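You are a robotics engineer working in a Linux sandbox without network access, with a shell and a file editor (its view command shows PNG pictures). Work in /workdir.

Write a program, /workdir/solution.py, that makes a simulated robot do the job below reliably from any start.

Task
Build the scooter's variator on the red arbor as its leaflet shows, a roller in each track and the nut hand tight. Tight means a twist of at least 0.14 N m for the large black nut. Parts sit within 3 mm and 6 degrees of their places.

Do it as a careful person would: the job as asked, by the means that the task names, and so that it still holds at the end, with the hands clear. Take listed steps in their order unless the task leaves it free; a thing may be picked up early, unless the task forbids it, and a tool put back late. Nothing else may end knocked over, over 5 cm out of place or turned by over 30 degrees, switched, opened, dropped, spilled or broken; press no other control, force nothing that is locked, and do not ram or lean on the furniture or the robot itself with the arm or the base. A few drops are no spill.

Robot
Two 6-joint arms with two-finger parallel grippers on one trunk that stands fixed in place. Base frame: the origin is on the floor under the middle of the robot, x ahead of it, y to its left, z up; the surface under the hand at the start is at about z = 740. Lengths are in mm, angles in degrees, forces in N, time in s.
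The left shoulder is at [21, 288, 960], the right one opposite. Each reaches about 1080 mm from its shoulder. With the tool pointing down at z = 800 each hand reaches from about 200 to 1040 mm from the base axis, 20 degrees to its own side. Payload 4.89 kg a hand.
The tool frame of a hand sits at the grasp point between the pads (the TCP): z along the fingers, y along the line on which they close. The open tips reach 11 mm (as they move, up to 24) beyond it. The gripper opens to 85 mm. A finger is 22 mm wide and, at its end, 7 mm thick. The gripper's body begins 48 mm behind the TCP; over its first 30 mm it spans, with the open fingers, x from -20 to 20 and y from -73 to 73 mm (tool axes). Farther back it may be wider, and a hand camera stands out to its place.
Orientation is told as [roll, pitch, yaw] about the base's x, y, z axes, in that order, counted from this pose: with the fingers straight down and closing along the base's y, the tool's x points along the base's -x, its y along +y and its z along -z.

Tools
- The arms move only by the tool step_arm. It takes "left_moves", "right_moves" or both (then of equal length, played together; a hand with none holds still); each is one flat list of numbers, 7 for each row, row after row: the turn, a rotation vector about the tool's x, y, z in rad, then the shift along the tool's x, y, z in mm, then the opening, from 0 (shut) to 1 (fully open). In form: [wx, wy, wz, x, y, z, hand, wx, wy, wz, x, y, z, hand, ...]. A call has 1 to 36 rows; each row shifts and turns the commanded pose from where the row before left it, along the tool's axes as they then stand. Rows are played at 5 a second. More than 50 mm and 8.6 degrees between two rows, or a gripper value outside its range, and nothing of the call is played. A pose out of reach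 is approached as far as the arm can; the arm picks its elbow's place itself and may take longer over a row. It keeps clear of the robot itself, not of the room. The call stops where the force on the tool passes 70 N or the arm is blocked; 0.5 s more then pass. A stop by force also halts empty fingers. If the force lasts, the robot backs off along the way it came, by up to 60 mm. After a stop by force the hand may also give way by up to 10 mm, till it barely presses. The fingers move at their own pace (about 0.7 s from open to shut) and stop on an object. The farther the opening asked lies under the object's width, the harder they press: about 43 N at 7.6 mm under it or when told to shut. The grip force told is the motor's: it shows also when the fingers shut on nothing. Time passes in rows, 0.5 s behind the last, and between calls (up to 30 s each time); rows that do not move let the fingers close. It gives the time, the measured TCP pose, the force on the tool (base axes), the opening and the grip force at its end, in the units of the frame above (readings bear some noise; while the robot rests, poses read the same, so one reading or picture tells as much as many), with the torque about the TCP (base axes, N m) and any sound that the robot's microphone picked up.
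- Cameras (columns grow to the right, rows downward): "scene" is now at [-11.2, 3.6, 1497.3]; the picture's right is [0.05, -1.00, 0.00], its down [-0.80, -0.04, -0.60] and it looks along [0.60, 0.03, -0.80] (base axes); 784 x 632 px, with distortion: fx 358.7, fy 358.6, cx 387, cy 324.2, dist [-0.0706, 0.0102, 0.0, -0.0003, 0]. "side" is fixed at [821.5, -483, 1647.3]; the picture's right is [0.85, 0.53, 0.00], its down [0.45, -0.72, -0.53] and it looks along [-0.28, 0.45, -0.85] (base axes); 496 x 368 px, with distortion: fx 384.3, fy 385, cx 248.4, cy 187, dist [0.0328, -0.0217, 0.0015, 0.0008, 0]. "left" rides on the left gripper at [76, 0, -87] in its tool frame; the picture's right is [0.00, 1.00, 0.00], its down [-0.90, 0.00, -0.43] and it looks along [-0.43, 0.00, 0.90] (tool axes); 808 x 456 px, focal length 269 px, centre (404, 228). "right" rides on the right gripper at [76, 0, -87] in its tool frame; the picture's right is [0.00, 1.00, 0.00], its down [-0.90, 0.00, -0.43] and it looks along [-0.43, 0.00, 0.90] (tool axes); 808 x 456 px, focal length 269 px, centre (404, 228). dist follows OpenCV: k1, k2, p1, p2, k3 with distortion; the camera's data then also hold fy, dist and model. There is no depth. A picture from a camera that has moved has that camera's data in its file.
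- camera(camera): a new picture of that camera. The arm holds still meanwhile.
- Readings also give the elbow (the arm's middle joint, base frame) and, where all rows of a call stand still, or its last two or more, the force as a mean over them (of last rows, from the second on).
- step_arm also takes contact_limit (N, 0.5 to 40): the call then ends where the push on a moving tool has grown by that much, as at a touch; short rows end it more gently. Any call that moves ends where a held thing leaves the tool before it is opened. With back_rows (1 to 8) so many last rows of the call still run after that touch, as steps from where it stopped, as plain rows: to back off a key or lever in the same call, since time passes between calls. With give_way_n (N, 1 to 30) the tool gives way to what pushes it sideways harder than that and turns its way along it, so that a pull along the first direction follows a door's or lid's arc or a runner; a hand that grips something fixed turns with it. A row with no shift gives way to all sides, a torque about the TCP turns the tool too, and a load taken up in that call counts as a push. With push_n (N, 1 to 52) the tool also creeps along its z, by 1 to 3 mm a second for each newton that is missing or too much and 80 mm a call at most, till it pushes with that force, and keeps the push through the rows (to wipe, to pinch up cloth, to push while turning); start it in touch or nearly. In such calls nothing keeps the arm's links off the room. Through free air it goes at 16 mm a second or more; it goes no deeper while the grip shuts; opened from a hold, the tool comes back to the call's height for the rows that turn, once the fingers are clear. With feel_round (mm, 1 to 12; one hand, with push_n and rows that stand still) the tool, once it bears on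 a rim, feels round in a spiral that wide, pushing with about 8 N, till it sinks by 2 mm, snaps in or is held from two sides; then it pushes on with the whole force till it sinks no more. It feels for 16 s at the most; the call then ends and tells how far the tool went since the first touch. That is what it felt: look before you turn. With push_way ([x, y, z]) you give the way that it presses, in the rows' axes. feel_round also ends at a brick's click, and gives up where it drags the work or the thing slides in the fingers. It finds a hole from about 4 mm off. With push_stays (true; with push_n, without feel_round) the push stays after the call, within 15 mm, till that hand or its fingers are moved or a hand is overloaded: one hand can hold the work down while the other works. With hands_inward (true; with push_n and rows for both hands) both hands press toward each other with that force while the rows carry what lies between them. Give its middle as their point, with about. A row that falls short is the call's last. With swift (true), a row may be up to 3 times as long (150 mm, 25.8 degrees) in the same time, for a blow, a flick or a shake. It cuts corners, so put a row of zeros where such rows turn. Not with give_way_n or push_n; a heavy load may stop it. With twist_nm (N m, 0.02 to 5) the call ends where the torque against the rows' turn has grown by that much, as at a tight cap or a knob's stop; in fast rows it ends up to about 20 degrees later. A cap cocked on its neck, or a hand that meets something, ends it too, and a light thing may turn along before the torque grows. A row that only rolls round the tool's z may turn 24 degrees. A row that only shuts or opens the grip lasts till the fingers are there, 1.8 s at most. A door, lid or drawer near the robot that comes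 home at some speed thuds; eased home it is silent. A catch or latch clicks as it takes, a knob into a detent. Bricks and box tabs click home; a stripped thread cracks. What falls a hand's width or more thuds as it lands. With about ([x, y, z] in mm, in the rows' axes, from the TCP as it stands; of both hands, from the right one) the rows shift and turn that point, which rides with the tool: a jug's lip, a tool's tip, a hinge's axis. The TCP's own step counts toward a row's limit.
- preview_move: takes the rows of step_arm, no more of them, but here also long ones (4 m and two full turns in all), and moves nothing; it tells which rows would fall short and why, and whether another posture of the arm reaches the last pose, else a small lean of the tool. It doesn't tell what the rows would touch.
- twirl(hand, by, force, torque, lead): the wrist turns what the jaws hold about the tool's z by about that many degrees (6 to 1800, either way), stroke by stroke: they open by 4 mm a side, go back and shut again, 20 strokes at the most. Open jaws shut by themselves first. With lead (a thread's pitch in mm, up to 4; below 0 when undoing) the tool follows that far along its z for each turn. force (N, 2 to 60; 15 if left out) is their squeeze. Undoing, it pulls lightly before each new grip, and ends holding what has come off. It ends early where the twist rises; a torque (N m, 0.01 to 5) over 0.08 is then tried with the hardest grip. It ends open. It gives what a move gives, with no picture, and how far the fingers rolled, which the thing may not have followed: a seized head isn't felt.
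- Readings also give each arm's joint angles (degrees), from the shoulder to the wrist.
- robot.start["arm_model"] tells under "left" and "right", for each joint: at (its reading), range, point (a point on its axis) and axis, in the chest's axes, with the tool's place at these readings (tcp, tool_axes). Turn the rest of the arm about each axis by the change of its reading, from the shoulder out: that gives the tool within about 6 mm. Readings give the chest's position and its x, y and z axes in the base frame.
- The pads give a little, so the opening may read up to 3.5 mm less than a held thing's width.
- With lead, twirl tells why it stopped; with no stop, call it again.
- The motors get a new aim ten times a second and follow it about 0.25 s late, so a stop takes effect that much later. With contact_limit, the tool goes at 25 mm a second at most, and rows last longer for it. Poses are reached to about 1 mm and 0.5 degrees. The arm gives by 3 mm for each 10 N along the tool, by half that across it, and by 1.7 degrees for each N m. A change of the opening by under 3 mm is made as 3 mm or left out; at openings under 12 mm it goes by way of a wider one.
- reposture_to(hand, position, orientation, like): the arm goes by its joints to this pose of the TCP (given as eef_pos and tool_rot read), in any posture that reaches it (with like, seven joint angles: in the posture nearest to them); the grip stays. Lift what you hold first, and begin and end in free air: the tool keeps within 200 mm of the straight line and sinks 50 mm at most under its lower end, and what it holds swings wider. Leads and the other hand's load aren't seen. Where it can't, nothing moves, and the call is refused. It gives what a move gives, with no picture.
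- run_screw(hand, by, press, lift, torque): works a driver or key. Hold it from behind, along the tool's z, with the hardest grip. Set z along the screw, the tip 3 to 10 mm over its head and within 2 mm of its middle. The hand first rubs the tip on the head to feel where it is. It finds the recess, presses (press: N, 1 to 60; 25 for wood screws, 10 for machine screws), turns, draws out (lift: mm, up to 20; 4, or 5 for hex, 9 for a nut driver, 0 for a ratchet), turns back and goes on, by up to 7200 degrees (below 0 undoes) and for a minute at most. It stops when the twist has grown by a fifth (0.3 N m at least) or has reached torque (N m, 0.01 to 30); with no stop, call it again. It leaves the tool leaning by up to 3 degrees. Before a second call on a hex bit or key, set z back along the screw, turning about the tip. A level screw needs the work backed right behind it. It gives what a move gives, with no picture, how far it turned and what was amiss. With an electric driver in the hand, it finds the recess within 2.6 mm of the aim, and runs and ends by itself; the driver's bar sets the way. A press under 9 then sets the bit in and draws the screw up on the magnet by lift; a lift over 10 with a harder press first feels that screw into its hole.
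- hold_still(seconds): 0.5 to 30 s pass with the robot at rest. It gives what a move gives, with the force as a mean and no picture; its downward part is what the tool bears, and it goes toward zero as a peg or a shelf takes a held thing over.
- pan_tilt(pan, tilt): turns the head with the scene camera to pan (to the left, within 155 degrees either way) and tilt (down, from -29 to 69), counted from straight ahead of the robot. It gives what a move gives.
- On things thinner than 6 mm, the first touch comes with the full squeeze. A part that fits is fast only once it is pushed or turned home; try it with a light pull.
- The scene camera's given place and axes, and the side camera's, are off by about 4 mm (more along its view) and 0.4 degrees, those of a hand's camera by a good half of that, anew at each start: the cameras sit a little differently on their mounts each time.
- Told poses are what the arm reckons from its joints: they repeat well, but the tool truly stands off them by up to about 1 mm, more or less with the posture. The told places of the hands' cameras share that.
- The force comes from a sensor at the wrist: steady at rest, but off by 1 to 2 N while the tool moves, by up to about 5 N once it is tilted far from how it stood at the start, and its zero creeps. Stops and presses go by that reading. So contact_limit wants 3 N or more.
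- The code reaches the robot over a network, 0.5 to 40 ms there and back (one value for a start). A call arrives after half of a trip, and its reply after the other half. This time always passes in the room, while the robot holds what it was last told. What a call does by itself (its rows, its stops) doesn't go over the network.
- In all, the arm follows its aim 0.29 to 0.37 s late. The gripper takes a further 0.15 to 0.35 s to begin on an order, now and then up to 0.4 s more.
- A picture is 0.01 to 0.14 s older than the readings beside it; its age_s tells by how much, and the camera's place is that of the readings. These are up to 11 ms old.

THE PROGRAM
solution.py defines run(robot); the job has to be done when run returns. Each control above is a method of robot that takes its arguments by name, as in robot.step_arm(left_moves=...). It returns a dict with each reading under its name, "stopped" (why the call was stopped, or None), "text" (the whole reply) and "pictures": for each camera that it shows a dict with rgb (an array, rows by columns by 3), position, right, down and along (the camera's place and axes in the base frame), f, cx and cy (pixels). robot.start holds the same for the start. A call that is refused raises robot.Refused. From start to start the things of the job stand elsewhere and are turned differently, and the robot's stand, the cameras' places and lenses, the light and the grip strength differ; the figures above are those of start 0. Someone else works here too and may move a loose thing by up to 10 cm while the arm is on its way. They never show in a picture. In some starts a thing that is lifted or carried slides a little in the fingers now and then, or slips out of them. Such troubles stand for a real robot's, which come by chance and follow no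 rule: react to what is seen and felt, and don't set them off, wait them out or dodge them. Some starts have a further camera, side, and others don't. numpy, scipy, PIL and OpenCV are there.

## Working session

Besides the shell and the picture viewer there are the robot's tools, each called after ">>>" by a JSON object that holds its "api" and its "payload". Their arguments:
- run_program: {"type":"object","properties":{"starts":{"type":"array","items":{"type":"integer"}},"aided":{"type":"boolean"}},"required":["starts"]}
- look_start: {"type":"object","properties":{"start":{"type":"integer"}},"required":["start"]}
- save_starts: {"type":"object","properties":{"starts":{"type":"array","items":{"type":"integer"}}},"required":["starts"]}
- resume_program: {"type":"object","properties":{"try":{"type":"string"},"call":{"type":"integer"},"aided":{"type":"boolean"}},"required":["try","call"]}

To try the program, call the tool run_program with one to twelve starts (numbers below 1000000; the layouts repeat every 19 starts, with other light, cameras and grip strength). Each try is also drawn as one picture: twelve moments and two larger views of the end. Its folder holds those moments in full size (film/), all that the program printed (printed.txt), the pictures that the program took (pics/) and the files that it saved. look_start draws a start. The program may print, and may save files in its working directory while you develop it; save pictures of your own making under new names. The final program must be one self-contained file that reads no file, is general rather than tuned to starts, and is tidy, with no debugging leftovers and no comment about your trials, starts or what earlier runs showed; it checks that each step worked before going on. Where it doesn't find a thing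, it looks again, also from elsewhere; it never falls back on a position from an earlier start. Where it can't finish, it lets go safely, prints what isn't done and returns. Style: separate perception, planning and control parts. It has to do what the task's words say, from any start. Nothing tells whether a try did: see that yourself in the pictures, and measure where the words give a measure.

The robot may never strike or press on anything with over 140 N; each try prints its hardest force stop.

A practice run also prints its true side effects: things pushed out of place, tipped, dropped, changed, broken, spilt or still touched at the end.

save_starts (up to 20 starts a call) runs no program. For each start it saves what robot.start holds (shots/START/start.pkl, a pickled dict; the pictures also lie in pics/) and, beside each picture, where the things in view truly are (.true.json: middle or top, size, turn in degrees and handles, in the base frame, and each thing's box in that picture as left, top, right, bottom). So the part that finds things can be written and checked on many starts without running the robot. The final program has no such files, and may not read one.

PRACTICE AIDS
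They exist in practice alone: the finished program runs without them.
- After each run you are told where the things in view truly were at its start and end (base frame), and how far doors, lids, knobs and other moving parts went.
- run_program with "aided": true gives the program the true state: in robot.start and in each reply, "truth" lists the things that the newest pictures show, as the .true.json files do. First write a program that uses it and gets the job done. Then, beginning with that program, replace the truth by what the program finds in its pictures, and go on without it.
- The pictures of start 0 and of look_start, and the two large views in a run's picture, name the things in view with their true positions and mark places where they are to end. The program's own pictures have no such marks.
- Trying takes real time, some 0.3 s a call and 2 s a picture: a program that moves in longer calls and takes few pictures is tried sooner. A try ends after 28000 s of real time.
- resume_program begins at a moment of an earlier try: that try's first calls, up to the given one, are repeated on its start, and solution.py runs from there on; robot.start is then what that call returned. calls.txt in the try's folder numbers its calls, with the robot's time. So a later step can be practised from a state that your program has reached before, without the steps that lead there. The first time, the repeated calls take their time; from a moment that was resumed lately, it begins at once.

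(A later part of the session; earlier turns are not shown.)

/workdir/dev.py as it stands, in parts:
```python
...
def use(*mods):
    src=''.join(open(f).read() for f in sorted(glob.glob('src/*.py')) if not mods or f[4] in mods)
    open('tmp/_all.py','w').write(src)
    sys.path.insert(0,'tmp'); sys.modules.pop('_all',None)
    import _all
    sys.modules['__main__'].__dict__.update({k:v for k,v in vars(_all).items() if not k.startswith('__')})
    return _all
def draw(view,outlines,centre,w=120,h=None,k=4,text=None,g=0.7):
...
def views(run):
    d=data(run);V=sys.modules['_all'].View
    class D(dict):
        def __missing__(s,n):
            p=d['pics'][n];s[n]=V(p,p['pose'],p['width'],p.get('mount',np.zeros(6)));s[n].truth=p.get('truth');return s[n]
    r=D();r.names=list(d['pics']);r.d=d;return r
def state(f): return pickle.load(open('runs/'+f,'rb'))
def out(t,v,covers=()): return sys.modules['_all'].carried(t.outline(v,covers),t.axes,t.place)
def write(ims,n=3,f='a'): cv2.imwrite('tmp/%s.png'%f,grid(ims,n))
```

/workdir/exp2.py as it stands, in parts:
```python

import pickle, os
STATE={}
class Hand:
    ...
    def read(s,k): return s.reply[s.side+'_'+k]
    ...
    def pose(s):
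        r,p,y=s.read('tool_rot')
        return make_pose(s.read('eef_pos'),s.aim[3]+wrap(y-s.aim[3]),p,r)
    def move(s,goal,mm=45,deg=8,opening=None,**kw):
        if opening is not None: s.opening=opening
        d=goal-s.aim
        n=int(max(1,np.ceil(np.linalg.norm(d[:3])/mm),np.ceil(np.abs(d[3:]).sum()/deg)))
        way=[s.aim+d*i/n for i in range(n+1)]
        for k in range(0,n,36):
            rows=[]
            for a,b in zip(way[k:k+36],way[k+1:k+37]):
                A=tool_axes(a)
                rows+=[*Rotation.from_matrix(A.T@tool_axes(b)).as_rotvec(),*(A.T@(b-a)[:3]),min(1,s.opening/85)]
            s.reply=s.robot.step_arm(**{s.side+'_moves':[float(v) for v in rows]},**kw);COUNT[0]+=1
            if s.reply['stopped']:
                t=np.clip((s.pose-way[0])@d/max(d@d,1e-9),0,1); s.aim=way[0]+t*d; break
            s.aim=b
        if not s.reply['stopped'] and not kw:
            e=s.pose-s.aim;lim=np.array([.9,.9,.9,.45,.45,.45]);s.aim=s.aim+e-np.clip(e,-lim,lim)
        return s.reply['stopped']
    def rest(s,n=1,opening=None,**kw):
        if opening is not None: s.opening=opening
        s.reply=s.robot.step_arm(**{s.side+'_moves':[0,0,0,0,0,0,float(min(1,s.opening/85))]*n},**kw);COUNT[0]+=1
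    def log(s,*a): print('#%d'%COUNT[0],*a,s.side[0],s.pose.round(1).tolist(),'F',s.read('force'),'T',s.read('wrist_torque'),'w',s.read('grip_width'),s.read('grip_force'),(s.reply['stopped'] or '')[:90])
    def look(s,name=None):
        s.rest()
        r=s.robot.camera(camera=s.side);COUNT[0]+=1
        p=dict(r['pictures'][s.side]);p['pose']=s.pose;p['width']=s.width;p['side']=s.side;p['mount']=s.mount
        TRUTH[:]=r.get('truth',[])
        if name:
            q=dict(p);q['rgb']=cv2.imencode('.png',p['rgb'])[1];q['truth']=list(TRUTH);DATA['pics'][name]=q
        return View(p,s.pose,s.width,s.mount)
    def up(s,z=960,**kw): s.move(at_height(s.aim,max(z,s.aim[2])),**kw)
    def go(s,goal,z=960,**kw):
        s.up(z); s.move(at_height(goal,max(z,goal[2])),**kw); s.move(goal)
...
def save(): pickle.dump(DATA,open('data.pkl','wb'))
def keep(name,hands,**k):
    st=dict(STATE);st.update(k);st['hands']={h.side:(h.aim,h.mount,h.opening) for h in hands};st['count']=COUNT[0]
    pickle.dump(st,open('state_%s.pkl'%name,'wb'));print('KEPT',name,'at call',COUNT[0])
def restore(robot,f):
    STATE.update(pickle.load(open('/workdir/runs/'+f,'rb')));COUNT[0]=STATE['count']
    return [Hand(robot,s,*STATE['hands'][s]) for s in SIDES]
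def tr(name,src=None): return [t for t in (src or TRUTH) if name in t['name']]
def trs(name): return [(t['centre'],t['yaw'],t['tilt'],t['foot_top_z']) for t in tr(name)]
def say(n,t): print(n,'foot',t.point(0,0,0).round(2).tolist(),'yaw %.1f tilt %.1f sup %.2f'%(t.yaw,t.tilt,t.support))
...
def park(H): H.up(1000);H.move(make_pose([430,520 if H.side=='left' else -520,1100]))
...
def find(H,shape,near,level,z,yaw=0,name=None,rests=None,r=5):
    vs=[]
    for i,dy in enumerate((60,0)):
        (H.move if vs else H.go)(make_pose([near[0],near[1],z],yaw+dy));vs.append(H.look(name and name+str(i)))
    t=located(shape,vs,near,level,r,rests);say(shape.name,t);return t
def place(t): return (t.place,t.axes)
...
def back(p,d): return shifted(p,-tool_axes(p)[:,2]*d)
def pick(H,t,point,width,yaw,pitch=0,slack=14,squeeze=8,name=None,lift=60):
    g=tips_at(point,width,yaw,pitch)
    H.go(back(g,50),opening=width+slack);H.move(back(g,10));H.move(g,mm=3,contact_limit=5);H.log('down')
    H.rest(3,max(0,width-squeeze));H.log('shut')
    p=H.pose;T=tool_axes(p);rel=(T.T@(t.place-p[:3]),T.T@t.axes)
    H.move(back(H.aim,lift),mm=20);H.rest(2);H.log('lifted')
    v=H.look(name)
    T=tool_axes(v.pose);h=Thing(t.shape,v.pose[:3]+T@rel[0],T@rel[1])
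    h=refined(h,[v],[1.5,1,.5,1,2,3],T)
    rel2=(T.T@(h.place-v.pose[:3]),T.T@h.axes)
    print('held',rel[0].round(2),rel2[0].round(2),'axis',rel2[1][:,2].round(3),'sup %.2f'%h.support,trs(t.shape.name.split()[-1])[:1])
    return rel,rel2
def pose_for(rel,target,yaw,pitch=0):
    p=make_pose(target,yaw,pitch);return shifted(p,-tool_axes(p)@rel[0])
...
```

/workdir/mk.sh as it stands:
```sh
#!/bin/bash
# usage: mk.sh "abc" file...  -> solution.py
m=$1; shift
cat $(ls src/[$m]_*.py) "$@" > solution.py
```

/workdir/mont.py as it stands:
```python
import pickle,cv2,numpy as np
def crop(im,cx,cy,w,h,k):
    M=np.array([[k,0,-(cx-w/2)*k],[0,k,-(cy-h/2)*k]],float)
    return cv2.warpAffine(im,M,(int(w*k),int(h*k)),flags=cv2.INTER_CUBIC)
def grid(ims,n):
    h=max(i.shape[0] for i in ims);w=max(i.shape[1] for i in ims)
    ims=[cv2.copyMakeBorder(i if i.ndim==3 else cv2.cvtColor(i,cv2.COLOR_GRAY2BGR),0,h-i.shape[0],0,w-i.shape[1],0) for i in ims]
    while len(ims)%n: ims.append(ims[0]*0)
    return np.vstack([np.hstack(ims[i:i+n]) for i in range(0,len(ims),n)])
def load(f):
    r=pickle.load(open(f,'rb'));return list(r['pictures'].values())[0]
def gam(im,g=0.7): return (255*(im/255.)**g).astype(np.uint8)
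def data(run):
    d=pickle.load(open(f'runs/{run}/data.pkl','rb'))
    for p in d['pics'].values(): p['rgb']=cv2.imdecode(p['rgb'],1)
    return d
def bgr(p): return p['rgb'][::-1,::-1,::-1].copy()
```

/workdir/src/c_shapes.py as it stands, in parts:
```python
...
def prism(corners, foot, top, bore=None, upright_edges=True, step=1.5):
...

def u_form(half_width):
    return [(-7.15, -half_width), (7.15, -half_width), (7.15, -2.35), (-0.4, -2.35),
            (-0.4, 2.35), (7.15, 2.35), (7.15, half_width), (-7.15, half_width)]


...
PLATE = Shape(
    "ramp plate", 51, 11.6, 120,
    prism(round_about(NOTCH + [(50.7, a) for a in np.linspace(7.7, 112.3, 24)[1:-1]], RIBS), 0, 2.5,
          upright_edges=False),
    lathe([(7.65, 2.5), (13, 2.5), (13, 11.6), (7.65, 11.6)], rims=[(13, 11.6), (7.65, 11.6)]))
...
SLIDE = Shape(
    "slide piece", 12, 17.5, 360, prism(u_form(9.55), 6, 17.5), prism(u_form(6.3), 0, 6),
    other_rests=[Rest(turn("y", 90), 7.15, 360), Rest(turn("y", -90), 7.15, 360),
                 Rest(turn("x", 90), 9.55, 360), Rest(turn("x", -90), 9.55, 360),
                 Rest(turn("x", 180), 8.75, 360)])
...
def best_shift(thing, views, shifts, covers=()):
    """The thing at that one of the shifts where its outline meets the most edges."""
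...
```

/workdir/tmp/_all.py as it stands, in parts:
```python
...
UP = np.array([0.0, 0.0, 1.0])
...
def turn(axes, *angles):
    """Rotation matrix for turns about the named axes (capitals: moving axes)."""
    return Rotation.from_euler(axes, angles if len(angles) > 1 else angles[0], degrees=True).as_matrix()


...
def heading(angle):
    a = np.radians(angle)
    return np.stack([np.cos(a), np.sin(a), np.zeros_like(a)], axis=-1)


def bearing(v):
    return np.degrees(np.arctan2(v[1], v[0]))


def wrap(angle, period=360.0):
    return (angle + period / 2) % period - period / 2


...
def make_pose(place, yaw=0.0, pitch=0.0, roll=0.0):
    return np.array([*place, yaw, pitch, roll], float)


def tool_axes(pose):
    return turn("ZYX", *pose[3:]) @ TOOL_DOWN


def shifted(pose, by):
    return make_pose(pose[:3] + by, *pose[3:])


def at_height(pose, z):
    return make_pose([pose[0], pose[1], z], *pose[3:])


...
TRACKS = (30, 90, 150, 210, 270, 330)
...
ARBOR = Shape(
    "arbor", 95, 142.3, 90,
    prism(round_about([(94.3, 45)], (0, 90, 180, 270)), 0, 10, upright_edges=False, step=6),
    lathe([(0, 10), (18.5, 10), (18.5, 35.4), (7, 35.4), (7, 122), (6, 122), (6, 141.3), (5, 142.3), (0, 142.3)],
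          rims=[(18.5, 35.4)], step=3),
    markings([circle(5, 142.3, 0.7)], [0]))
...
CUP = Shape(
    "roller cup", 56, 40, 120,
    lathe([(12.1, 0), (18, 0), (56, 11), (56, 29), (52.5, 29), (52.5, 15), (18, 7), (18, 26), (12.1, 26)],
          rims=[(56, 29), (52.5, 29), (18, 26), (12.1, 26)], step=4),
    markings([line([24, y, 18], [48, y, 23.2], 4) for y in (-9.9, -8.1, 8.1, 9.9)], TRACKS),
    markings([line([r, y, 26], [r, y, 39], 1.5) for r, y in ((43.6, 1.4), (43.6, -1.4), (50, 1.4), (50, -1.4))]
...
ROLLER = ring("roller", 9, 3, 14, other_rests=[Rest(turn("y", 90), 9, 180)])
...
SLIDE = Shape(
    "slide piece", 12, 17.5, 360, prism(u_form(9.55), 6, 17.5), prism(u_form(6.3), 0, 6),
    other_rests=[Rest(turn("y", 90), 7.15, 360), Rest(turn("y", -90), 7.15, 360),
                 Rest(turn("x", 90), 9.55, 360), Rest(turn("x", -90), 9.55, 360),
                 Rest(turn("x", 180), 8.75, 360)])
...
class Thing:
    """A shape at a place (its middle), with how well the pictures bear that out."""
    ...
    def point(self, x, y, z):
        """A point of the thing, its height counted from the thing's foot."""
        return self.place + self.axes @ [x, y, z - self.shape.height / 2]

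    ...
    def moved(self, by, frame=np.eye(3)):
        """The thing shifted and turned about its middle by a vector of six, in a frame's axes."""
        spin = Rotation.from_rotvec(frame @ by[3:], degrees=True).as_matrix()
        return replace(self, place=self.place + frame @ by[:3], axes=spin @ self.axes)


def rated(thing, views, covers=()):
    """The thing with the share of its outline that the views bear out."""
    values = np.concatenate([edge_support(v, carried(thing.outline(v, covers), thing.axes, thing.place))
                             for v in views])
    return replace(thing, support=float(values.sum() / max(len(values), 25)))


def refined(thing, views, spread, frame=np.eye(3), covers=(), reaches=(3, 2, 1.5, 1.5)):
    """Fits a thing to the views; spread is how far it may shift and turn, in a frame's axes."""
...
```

View /workdir/tmp/a.png

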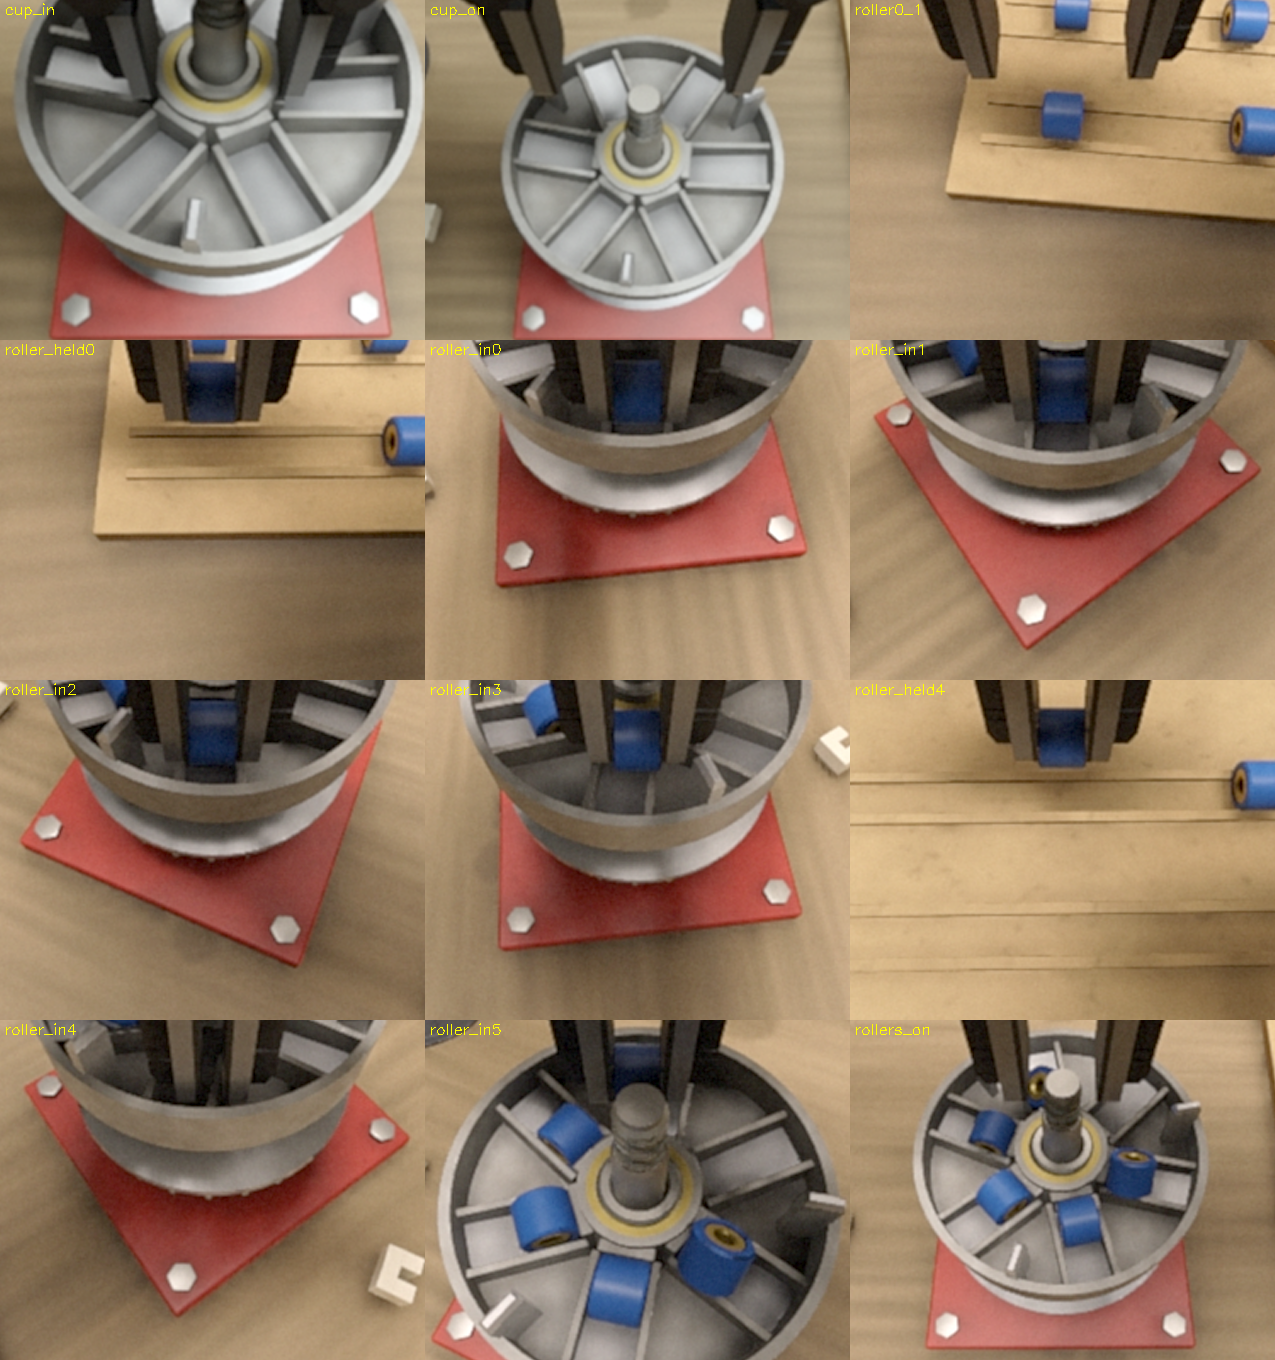

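```bash
cd /workdir
python3 - <<'EOF'
s=open('/workdir/exp2.py').read()
s=s.replace("""            if s.reply['stopped']:
""","""            if s.reply['stopped']:
                if 'as much as was asked' not in s.reply['stopped']: print('STOP',s.reply['stopped'])
""")
s=s.replace("import pickle, os","import pickle, os\nnp.set_printoptions(suppress=True,legacy='1.25')")
s=s.replace("trs(t.shape.name.split()[-1])[:1]","near_truth(h.place)")
s+='''
def near_truth(p):
    t=min(TRUTH,key=lambda t:np.linalg.norm(np.array(t['centre'])-p)) if TRUTH else None
    return t and (t['name'][-8:],t['centre'],t['yaw'],t['tilt'])
def turned(t,vs,span=20,covers=()):
    ts=[rated(t.moved(np.array([0,0,0,0,0,a])),vs,covers) for a in np.arange(-span,span+.1,2)]
    return refined(max(ts,key=lambda t:t.support),vs,[.7,.7,.3,.2,.2,3],covers=covers)
'''
open('/workdir/exp2.py','w').write(s)
EOF
cat > e1.py <<'EOF'
def run(robot):
    L,R=restore(robot,'010_start0/state_rollers.pkl')
    cR=Thing(ARBOR,*STATE['arbor']['right']).point(0,0,142.3)
    cup=Thing(CUP,*STATE['cupR'])
    for k,(x,y) in enumerate([(542,-177),(536,-247),(531,-317),(592,-181),(586,-251),(581,-321)]):
        r=find(R,ROLLER,[x,y],750,820,name='roller%d_'%k,rests=ROLLER.rests[1:])
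        yaw=wrap(bearing(r.axes[:,2])+90,180)
        rel,rel2=pick(R,r,r.place+UP*0,14,yaw,name='roller_held%d'%k,lift=30)
        for it in range(2):
            a=cup.yaw+TRACKS[k]
            yaw=wrap(a,180) if it==0 else yaw+wrap(a-yaw,180)
            g=pose_for(rel2,[*(cup.place[:2]+31*heading(a)[:2]),812+19],yaw)
            if it==0:
                R.go(shifted(g,UP*35),z=920);cup=turned(cup,[R.look('hover%d'%k)]);say('cup',cup);print(trs('cup'))
        R.move(shifted(g,UP*18));R.move(shifted(g,UP*1),mm=2,contact_limit=4);R.log('put',g[2].round(1));R.look('roller_in%d'%k)
        R.rest(3,19);R.up(920)
        print([(np.hypot(*(np.array(t['centre'][:2])-cR[:2])).round(1),t['centre'][2],t['yaw'],t['tilt']) for t in tr('roller w') if t['centre'][2]>800])
    R.go(make_pose([*cR[:2],910]));R.look('rollers_on')
    STATE['cupR']=place(cup);park(R)
    keep('plate',[L,R])
    save()
EOF
./mk.sh abc exp2.py e1.py
```

```text
(no output)
```

>>> {"api": "resume_program", "payload": {"try": "010_start0", "call": 175, "aided": true}}

```text
start 0: the program ran to its end; ended at 437 s after 181 calls; force stops 0; side effects: none; picture: runs/011_start0/film.png
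truly, at the start (base frame, mm): vaned pulley face middle [429.0, 74.0, 757.0], turned -81.0 degrees; ribbed roller cup middle [426.0, 348.0, 760.0], turned 135.0 degrees; notched ramp plate middle [696.0, 192.0, 746.0], turned 163.0 degrees; starter gear middle [843.0, 303.0, 745.0], turned 98.0 degrees; wide copper shim middle [719.0, -186.0, 760.0], turned -94.0 degrees; steel drive sleeve middle [719.0, -81.0, 755.0], turned 23.0 degrees; gold washer middle [711.0, -289.0, 760.0], turned -94.0 degrees; blue roller weight middle [542.0, -177.0, 759.0], turned -4.0 degrees; blue roller weight middle [536.0, -247.0, 759.0], turned -4.0 degrees; blue roller weight middle [531.0, -317.0, 759.0], turned -4.0 degrees; blue roller weight middle [592.0, -181.0, 759.0], turned -4.0 degrees; blue roller weight middle [586.0, -251.0, 759.0], turned -4.0 degrees; blue roller weight middle [581.0, -321.0, 759.0], turned -4.0 degrees; cream slide piece middle [584.0, 117.0, 749.0], turned 85.0 degrees; cream slide piece middle [671.0, -226.0, 759.0], turned -50.0 degrees; cream slide piece middle [699.0, 6.0, 749.0], turned 27.0 degrees
truly, at the end (base frame, mm): vaned pulley face middle [592.0, -8.0, 793.0], turned -68.0 degrees; ribbed roller cup middle [592.0, -8.0, 831.0], turned 137.0 degrees; notched ramp plate middle [696.0, 192.0, 746.0], turned 163.0 degrees; starter gear middle [843.0, 303.0, 745.0], turned 98.0 degrees; wide copper shim middle [591.0, -8.0, 811.0], turned -104.0 degrees; steel drive sleeve middle [592.0, -8.0, 827.0], turned 7.0 degrees; gold washer middle [711.0, -289.0, 760.0], turned -94.0 degrees; blue roller weight middle [599.0, 21.0, 831.0], turned 77.0 degrees; blue roller weight middle [572.0, 13.0, 831.0], turned 137.0 degrees; blue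 roller weight middle [564.0, -15.0, 831.0], turned 17.0 degrees; blue roller weight middle [586.0, -36.0, 831.0], turned -104.0 degrees; blue roller weight middle [613.0, -27.0, 831.0], turned -43.0 degrees; blue roller weight middle [620.0, 0.0, 834.0], turned 83.0 degrees; cream slide piece middle [584.0, 117.0, 749.0], turned 85.0 degrees; cream slide piece middle [671.0, -226.0, 759.0], turned -50.0 degrees; cream slide piece middle [699.0, 6.0, 749.0], turned 27.0 degrees
eld [ 0.13 -0.42 24.7 ] [ 0.07 -0.42 24.76] axis [-0.003  1.     0.001] sup 0.43 ('r weight', [592.0, -181.0, 789.0], -5.0, 90)
cup foot [591.28, -6.74, 810.92] yaw 51.6 tilt 0.0 sup 0.57
[([591.0, -7.0, 831.0], 141.0, 0, [811.0, 852.0])]
#287 put 855.8 r [586.6, -37.0, 857.8, 81.5, 0.2, 0.0] F [0.6, 0.9, 0.5] T [-0.09, 0.08, -0.02] w 14.1 30.1 stopped in row 9 (right hand): the force on the tool changed by as much as was asked; the 
[(30.5, 831.0, 81.0, 90), (29.3, 830.0, 141.0, 90), (28.7, 831.0, 21.0, 90), (30.0, 834.0, 78.0, 90)]
roller foot [585.75, -257.93, 757.54] yaw 85.1 tilt 89.9 sup 0.59
#304 down r [587.2, -250.5, 782.0, -4.7, -0.2, -0.2] F [0.2, 0.0, -0.1] T [0.0, 0.06, 0.0] w 28.1 0.0 
#305 shut r [587.2, -250.5, 782.0, -4.7, -0.2, -0.2] F [0.1, 0.2, -0.2] T [-0.01, 0.04, 0.0] w 14.1 29.9 
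#307 lifted r [587.0, -250.4, 811.5, -4.7, -0.2, -0.2] F [0.7, 0.5, -0.6] T [-0.06, 0.12, -0.03] w 14.1 29.8 
held [ 0.88 -0.44 24.45] [ 0.7  -0.44 24.44] axis [ 0.002  1.    -0.004] sup 0.57 ('r weight', [586.0, -251.0, 789.0], -9.0, 90)
cup foot [590.83, -7.14, 811.06] yaw 43.7 tilt 0.1 sup 0.42
[([592.0, -9.0, 831.0], 134.0, 0, [811.0, 852.0])]
#316 put 855.4 r [613.8, -29.5, 857.6, -46.0, -0.1, -0.1] F [0.7, 0.9, 0.2] T [-0.15, 0.11, -0.01] w 14.1 29.8 stopped in row 9 (right hand): the force on the tool changed by as much as was asked; the 
[(28.7, 830.0, 74.0, 90), (27.9, 830.0, 134.0, 90), (27.9, 831.0, 14.0, 90), (29.4, 830.0, -106.0, 90), (30.2, 835.0, -49.0, 90)]
roller foot [580.83, -327.81, 757.93] yaw 87.4 tilt 90.0 sup 0.54
#333 down r [581.9, -320.4, 782.5, -2.3, -0.1, -0.2] F [0.4, 0.6, 0.5] T [-0.08, 0.07, -0.02] w 28.1 0.1 
#334 shut r [581.8, -320.5, 782.5, -2.3, -0.1, -0.2] F [0.6, 0.6, 0.1] T [-0.07, 0.09, -0.01] w 14.1 30.1 
#336 lifted r [581.8, -320.3, 812.2, -2.3, -0.1, -0.2] F [0.1, 0.2, -1.0] T [-0.03, 0.04, -0.03] w 14.1 30.1 
held [ 0.7  -0.25 24.57] [ 1.25 -0.25 24.71] axis [ 0.     1.    -0.004] sup 0.57 ('r weight', [581.0, -321.0, 789.0], 0.0, 90)
cup foot [590.7, -7.5, 810.85] yaw 43.5 tilt 0.1 sup 0.35
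[([592.0, -9.0, 831.0], 133.0, 0, [811.0, 852.0])]
#345 put 855.7 r [621.6, 0.3, 865.8, 13.7, 0.0, -0.1] F [-0.1, 0.2, 1.0] T [-0.06, 0.07, -0.02] w 14.1 29.7 stopped in row 7 (right hand): the force on the tool changed by as much as was asked; the 
[(29.0, 831.0, 76.0, 90), (27.1, 831.0, 134.0, 90), (27.9, 831.0, 13.0, 90), (29.4, 831.0, -110.0, 90), (30.2, 831.0, -48.0, 90), (31.1, 840.0, 16.0, 90)]
KEPT plate at call 356
```

```bash
cd /workdir && grep -E "^cup|^\[|put|STOP" runs/011_start0/printed.txt | head -14 | cut -c1-150; cat > t7.py <<'EOF'
from dev import *
use('a','b','c')
V=views('011_start0')
ims=[]
for n in ['hover%d'%k for k in range(6)]+['roller_in4','roller_in5','rollers_on']:
    v=V[n];t=[t for t in v.truth if 'cup' in t['name']][0]
    c=Thing(CUP,np.array([*t['centre'][:2],831.3]),turn('z',t['yaw']-90))
    ims.append(draw(v,[out(c,v)] if 'hover' in n else [],c.place,300,240,1.42,n))
write(ims)
EOF
python3 t7.py
```

```text
cup foot [592.11, -7.54, 810.88] yaw 53.9 tilt 0.1 sup 0.62
[([592.0, -8.0, 832.0], 144.0, 0, [812.0, 852.0])]
#200 put 854.6 r [594.7, 23.4, 857.2, 84.1, 0.1, 0.0] F [0.9, -0.3, 0.7] T [-0.03, 0.12, 0.01] w 14.1 32.1 stopped in row 9 (right hand): the force on
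[(31.5, 835.0, 87.0, 90)]
cup foot [591.78, -7.14, 810.87] yaw 51.4 tilt 0.1 sup 0.56
[([592.0, -7.0, 831.0], 141.0, 0, [811.0, 852.0])]
#229 put 855.0 r [568.2, 11.8, 857.6, -38.5, 0.0, 0.1] F [0.8, 0.9, 0.6] T [-0.14, 0.11, 0.0] w 14.1 30.2 stopped in row 9 (right hand): the force on 
[(30.7, 831.0, 81.0, 90), (30.7, 835.0, -32.0, 90)]
cup foot [591.32, -6.94, 810.9] yaw 51.5 tilt 0.1 sup 0.56
[([591.0, -7.0, 831.0], 142.0, 0, [811.0, 852.0])]
#258 put 855.3 r [563.9, -16.9, 857.6, 21.5, -0.2, -0.1] F [0.0, 0.6, 2.4] T [-0.13, 0.06, 0.01] w 14.1 29.6 
[(30.5, 831.0, 81.0, 90), (29.3, 830.0, 141.0, 90), (29.4, 834.0, 16.0, 90)]
cup foot [591.28, -6.74, 810.92] yaw 51.6 tilt 0.0 sup 0.57
[([591.0, -7.0, 831.0], 141.0, 0, [811.0, 852.0])]
```

View /workdir/tmp/a.png

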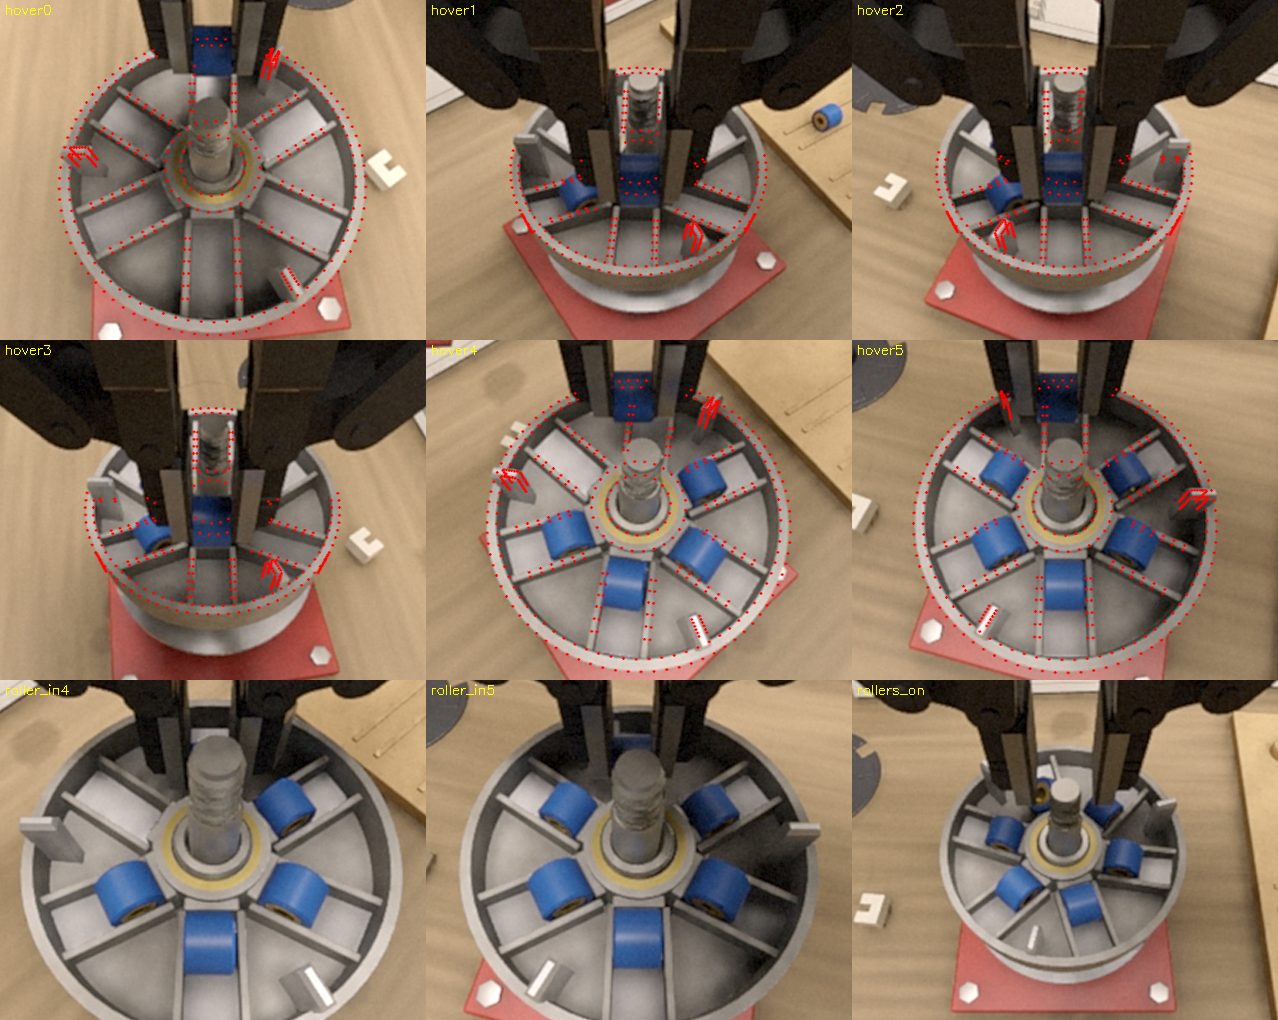

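```bash
cd /workdir
cat > e1.py <<'EOF'
def run(robot):
    L,R=restore(robot,'010_start0/state_rollers.pkl')
    park(R)
    s=find(L,SLIDE,[584,117],740,820,name='slide',rests=SLIDE.rests[:1]);STATE['s']=place(s)
    rel,rel2=pick(L,s,s.point(0,0,8),19,wrap(s.yaw,180),name='slide_held')
    for k,yaw in enumerate((90,0,180)):
        if k: rel,rel2=pick(L,s,s.point(0,0,8),19,wrap(s.yaw,180),name='slide_held%d'%k)
        cur=bearing((tool_axes(L.aim)@rel2[1])[:,0]);y=L.aim[3]+wrap(yaw-cur)
        if y>120:y-=360
        if y<-200:y+=360
        g=pose_for(rel2,[720,300,748.75],y)
        L.go(shifted(g,UP*8),z=830);L.move(shifted(g,-UP*2),mm=2,contact_limit=4);L.log('put');L.rest(3,30);L.move(back(L.aim,60))
        s=find(L,SLIDE,[720,300],740,820,name='s%d_'%yaw,rests=SLIDE.rests[:1]);STATE['s%d'%yaw]=place(s)
        L.move(make_pose([720,300,860]),opening=85)
        for j,(p,z,dx) in enumerate(((-45,790,20),(-55,795,35))):
            L.move(make_pose([720+dx,300,z],0,p),contact_limit=8);L.look('low%d_%d'%(yaw,j))
        L.up(860);L.move(make_pose([720,300,860]))
    keep('x',[L,R])
    save()
EOF
./mk.sh abc exp2.py e1.py
```

```text
(no output)
```

>>> {"api": "resume_program", "payload": {"try": "010_start0", "call": 175, "aided": true}}

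```text
start 0: the program ran to its end; ended at 380 s after 109 calls; force stops 0; side effects: none; picture: runs/012_start0/film.png
truly, at the start (base frame, mm): vaned pulley face middle [429.0, 74.0, 757.0], turned -81.0 degrees; ribbed roller cup middle [426.0, 348.0, 760.0], turned 135.0 degrees; notched ramp plate middle [696.0, 192.0, 746.0], turned 163.0 degrees; starter gear middle [843.0, 303.0, 745.0], turned 98.0 degrees; wide copper shim middle [719.0, -186.0, 760.0], turned -94.0 degrees; steel drive sleeve middle [719.0, -81.0, 755.0], turned 23.0 degrees; gold washer middle [711.0, -289.0, 760.0], turned -94.0 degrees; blue roller weight middle [542.0, -177.0, 759.0], turned -4.0 degrees; blue roller weight middle [536.0, -247.0, 759.0], turned -4.0 degrees; blue roller weight middle [531.0, -317.0, 759.0], turned -4.0 degrees; blue roller weight middle [592.0, -181.0, 759.0], turned -4.0 degrees; blue roller weight middle [586.0, -251.0, 759.0], turned -4.0 degrees; blue roller weight middle [581.0, -321.0, 759.0], turned -4.0 degrees; cream slide piece middle [584.0, 117.0, 749.0], turned 85.0 degrees; cream slide piece middle [671.0, -226.0, 759.0], turned -50.0 degrees; cream slide piece middle [699.0, 6.0, 749.0], turned 27.0 degrees
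truly, at the end (base frame, mm): vaned pulley face middle [592.0, -8.0, 793.0], turned -68.0 degrees; ribbed roller cup middle [592.0, -8.0, 832.0], turned 144.0 degrees; notched ramp plate middle [696.0, 192.0, 746.0], turned 163.0 degrees; starter gear middle [843.0, 303.0, 745.0], turned 98.0 degrees; steel drive sleeve middle [592.0, -8.0, 827.0], turned 20.0 degrees; gold washer middle [711.0, -289.0, 760.0], turned -94.0 degrees; blue roller weight middle [542.0, -177.0, 759.0], turned -4.0 degrees; blue roller weight middle [536.0, -247.0, 759.0], turned -4.0 degrees; blue roller weight middle [531.0, -317.0, 759.0], turned -4.0 degrees; blue roller weight middle [592.0, -181.0, 759.0], turned -4.0 degrees; blue roller weight middle [586.0, -251.0, 759.0], turned -4.0 degrees; blue roller weight middle [581.0, -321.0, 759.0], turned -4.0 degrees; cream slide piece middle [721.0, 296.0, 749.0], turned -177.0 degrees; cream slide piece middle [671.0, -226.0, 759.0], turned -50.0 degrees; cream slide piece middle [699.0, 6.0, 749.0], turned 27.0 degrees; large black nut middle [451.0, -79.0, 746.0], turned 92.0 degrees
slide piece foot [584.2, 117.28, 740.07] yaw 84.4 tilt 0.1 sup 0.63
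#190 down l [584.4, 117.6, 771.8, 84.3, 0.0, 0.1] F [0.5, 0.4, 0.5] T [-0.06, 0.08, 0.02] w 32.9 0.0 
#191 shut l [584.3, 117.6, 771.9, 84.3, 0.0, 0.1] F [0.4, -0.2, 0.9] T [0.04, 0.06, 0.02] w 19.2 31.0 
#193 lifted l [584.2, 117.6, 831.7, 84.3, 0.0, 0.1] F [0.2, 0.1, -0.3] T [-0.02, 0.03, 0.01] w 19.2 31.2 
held [ 0.32  0.03 23.08] [-0.19 -0.19 23.13] axis [ 0.033  0.001 -0.999] sup 0.55 ('de piece', [584.0, 117.0, 809.0], 85.0, 0)
#199 put l [720.3, 300.7, 771.6, 89.4, 0.0, 0.1] F [-0.2, 0.6, 3.9] T [-0.07, 0.07, 0.02] w 19.2 31.4 
slide piece foot [720.17, 300.31, 740.13] yaw 89.4 tilt 0.1 sup 0.66
#223 down l [719.9, 299.9, 772.6, 89.4, -0.3, -0.2] F [0.6, 0.4, -0.4] T [-0.05, 0.09, 0.03] w 32.9 0.1 
#224 shut l [719.9, 299.9, 772.6, 89.4, -0.3, -0.2] F [0.0, 0.5, -0.4] T [-0.07, 0.0, 0.03] w 18.9 32.2 
#226 lifted l [719.8, 299.9, 832.3, 89.4, -0.3, -0.2] F [0.2, 0.6, -0.3] T [-0.08, 0.02, 0.01] w 18.9 31.8 
held [-0.28 -0.18 23.73] [-0.13 -0.07 23.79] axis [ 0.024 -0.001 -1.   ] sup 0.61 ('de piece', [720.0, 300.0, 808.0], 90.0, 0)
#232 put l [720.2, 300.4, 772.6, -0.1, -0.1, 0.0] F [0.7, 0.4, 0.2] T [-0.06, 0.09, 0.02] w 18.9 31.7 stopped in row 5 (left hand): the force on the tool changed by as much as was asked; the c
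slide piece foot [720.56, 300.15, 740.17] yaw -0.7 tilt 0.2 sup 0.66
#256 down l [720.4, 300.5, 772.4, -0.6, -0.2, -0.1] F [0.9, 0.2, -0.4] T [-0.03, 0.14, 0.04] w 33.3 0.0 
#257 shut l [720.4, 300.4, 772.4, -0.6, -0.2, -0.1] F [0.9, 0.5, 0.0] T [-0.07, 0.13, 0.04] w 19.2 42.9 
#259 lifted l [720.1, 300.2, 831.8, -0.6, -0.2, -0.1] F [-0.2, 0.1, -0.7] T [-0.03, -0.02, 0.01] w 19.2 43.7 
held [-0.05 -0.2  23.48] [-0.26 -0.05 23.49] axis [-0.02  -0.001 -1.   ] sup 0.48 ('de piece', [720.0, 300.0, 808.0], 0.0, 0)
#265 put l [720.9, 296.1, 800.6, -174.7, 0.0, -0.9] F [0.4, 0.1, 0.0] T [-0.01, 0.06, 0.03] w 19.2 42.5 
slide piece foot [720.41, 296.33, 739.72] yaw -177.6 tilt 0.1 sup 0.57
KEPT x at call 284
```

```bash
cd /workdir && cat > t7.py <<'EOF'
from dev import *
use('a','b','c')
V=views('012_start0');S=state('012_start0/state_x.pkl')
ims=[]
for j in (0,1):
  for y in (90,0,180):
    v=V['low%d_%d'%(y,j)];c=Thing(SLIDE,*S['s%d'%y])
    ims.append(draw(v,[out(c,v)] if j==0 else [],c.place,70,60,6,str(y),0.8))
for n in ('slide_held','slide_held1','slide_held2'):
    v=V[n];ims.append(draw(v,[],v.pose[:3]-UP*22,70,60,6,n))
write(ims)
EOF
python3 t7.py
```

```text
(no output)
```

View /workdir/tmp/a.png

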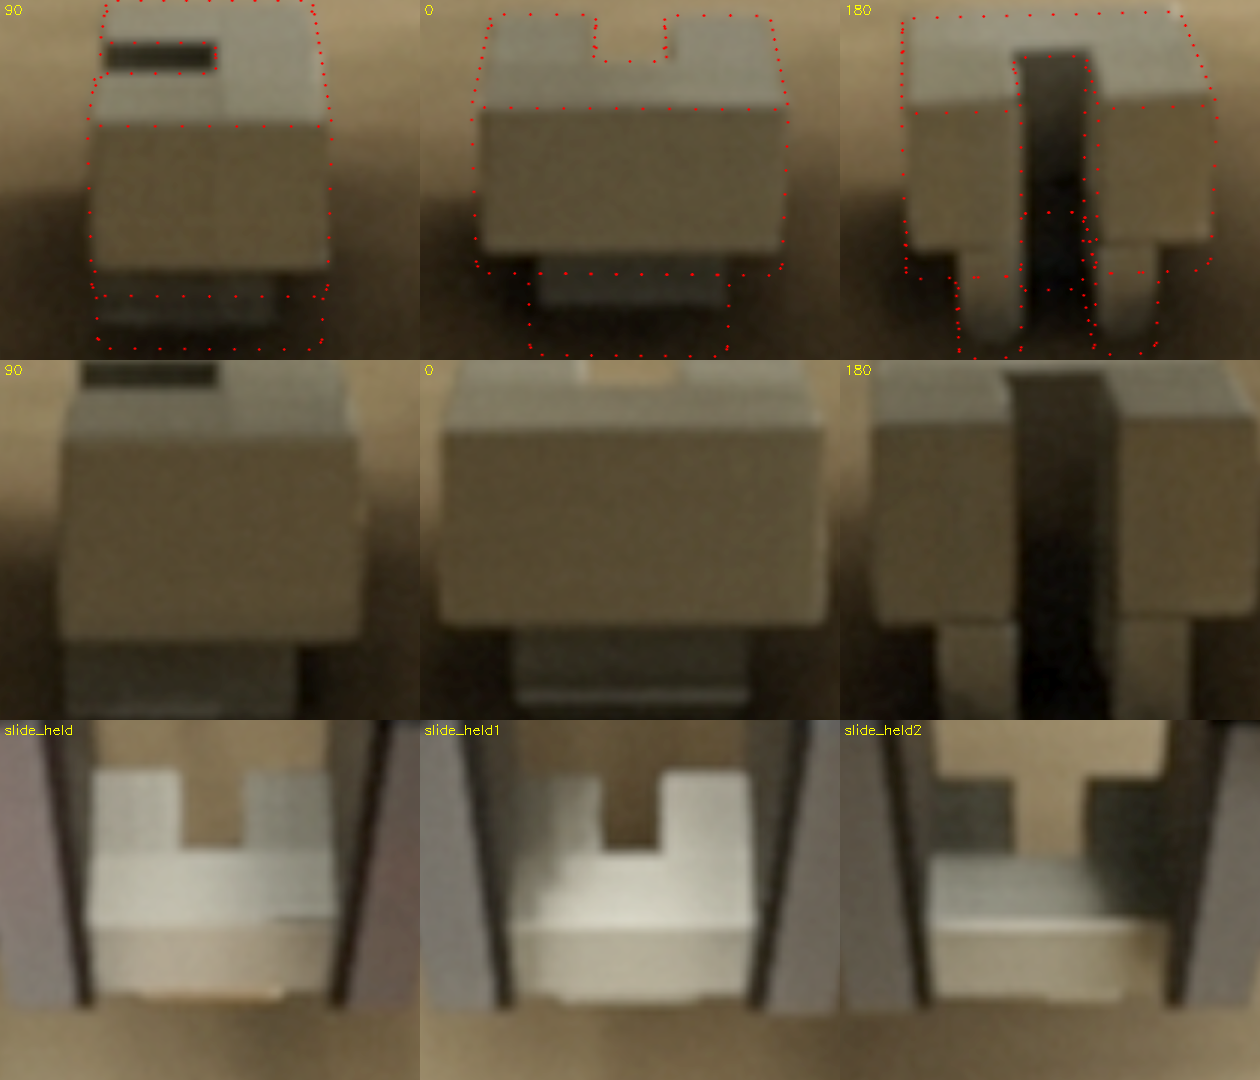

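```bash
cd /workdir
python3 - <<'EOF'
s=open('/workdir/src/c_shapes.py').read()
s=s.replace("""def u_form(half_width):
    return [(-7.15, -half_width), (7.15, -half_width), (7.15, -2.35), (-0.4, -2.35),
            (-0.4, 2.35), (7.15, 2.35), (7.15, half_width), (-7.15, half_width)]""","""def u_form(back, half_width):
    return [(-back, -half_width), (7, -half_width), (7, -2.2), (-0.4, -2.2),
            (-0.4, 2.2), (7, 2.2), (7, half_width), (-back, half_width)]""")
s=s.replace("prism(u_form(9.55), 6, 17.5), prism(u_form(6.3), 0, 6)","prism(u_form(7, 9.5), 7.8, 17.5), prism(u_form(4.3, 6.1), 1, 7.8)")
s=s.replace("7.15, 360","7, 360").replace("9.55, 360","9.5, 360")
open('/workdir/src/c_shapes.py','w').write(s)
s=open('/workdir/exp2.py').read()
s=s[:s.index('def turned')]+'''
def turned(t,vs,span=14,covers=(),r=2):
    ticks=np.arange(-r,r+.1,.5);shifts=np.array([(x,y,0) for x in ticks for y in ticks])
    ts=[best_shift(t.moved(np.array([0,0,0,0,0,a])),vs,shifts,covers) for a in np.arange(-span,span+.1,1.5)]
    return refined(max(ts,key=lambda t:t.support),vs,[.7,.7,.3,.2,.2,3],covers=covers,reaches=(2,1.5,1.5))
def in_hand(H,shape,rel):
    p=H.pose;T=tool_axes(p);return Thing(shape,p[:3]+T@rel[0],T@rel[1])
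'''
open('/workdir/exp2.py','w').write(s)
EOF
cat > e1.py <<'EOF'
def run(robot):
    L,R=restore(robot,'010_start0/state_rollers.pkl')
    aR=Thing(ARBOR,*STATE['arbor']['right']);cR=aR.point(0,0,142.3)
    aL=Thing(ARBOR,*STATE['arbor']['left']);c=aL.point(0,0,142.3)
    cup=Thing(CUP,*STATE['cupR'])
    for k,(x,y) in enumerate([(542,-177),(536,-247),(531,-317),(592,-181),(586,-251),(581,-321)]):
        r=find(R,ROLLER,[x,y],750,820,rests=ROLLER.rests[1:])
        yaw=wrap(bearing(r.axes[:,2])+90,180)
        rel,rel2=pick(R,r,r.place+UP*0.5,14,yaw,lift=30)
        for it in range(2):
            a=cup.yaw+TRACKS[k]
            yaw=wrap(a,180) if it==0 else yaw+wrap(a-yaw,180)
            g=pose_for(rel2,[*(cup.place[:2]+31*heading(a)[:2]),812+19],yaw)
            if it==0:
                R.go(shifted(g,UP*35),z=920);cup=turned(cup,[R.look('hover%d'%k)],covers=[aR,in_hand(R,ROLLER,rel2)]);say('cup',cup);print(trs('cup'))
        R.move(shifted(g,UP*18));R.move(at_height(g,834.6+24.1),mm=2,contact_limit=4);R.log('put',g[2].round(1))
        R.rest(3,19);R.up(920)
    R.go(make_pose([*cR[:2],910]));R.look('rollers_on')
    print([(np.hypot(*(np.array(t['centre'][:2])-cR[:2])).round(1),t['centre'][2],t['yaw'],t['tilt']) for t in tr('roller w') if t['centre'][2]>800])
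    park(R)
    L.go(make_pose([*c[:2],910]));cup=turned(cup,[L.look('cupL')],covers=[aL]);say('cup',cup)
    STATE['cup']=place(cup)
    keep('plate',[L,R])
    p=find(L,PLATE,[696,192],740,850,name='plate')
    yaw=wrap(p.yaw-cup.yaw,120)
    rel,rel2=pick(L,p,p.point(0,0,4.5),26,yaw,name='plate_held')
    yaw=L.aim[3]+wrap(cup.yaw-in_hand(L,PLATE,rel2).yaw,120)
    STATE['rel']=rel2
    g=pose_for(rel2,[c[0],c[1],882.3+5.8+6],yaw)
    L.go(g,z=g[2]+20);L.move(at_height(g,888),mm=4,contact_limit=5);L.log('ins');L.look('plate_in0');keep('plate_in',[L,R])
    L.move(at_height(g,865),mm=2,contact_limit=5);L.log('ins');L.look('plate_in1');print(trs('plate'),trs('cup'))
    L.rest(3,38);L.up(910);L.look('plate_on');print(trs('plate'),trs('cup'))
    L.move(make_pose([c[0],c[1],910],-100));L.look('plate_on1');L.move(make_pose([c[0],c[1],910],100));L.look('plate_on2')
    keep('slides',[L,R])
    save()
EOF
./mk.sh abc exp2.py e1.py
```

```text
(no output)
```

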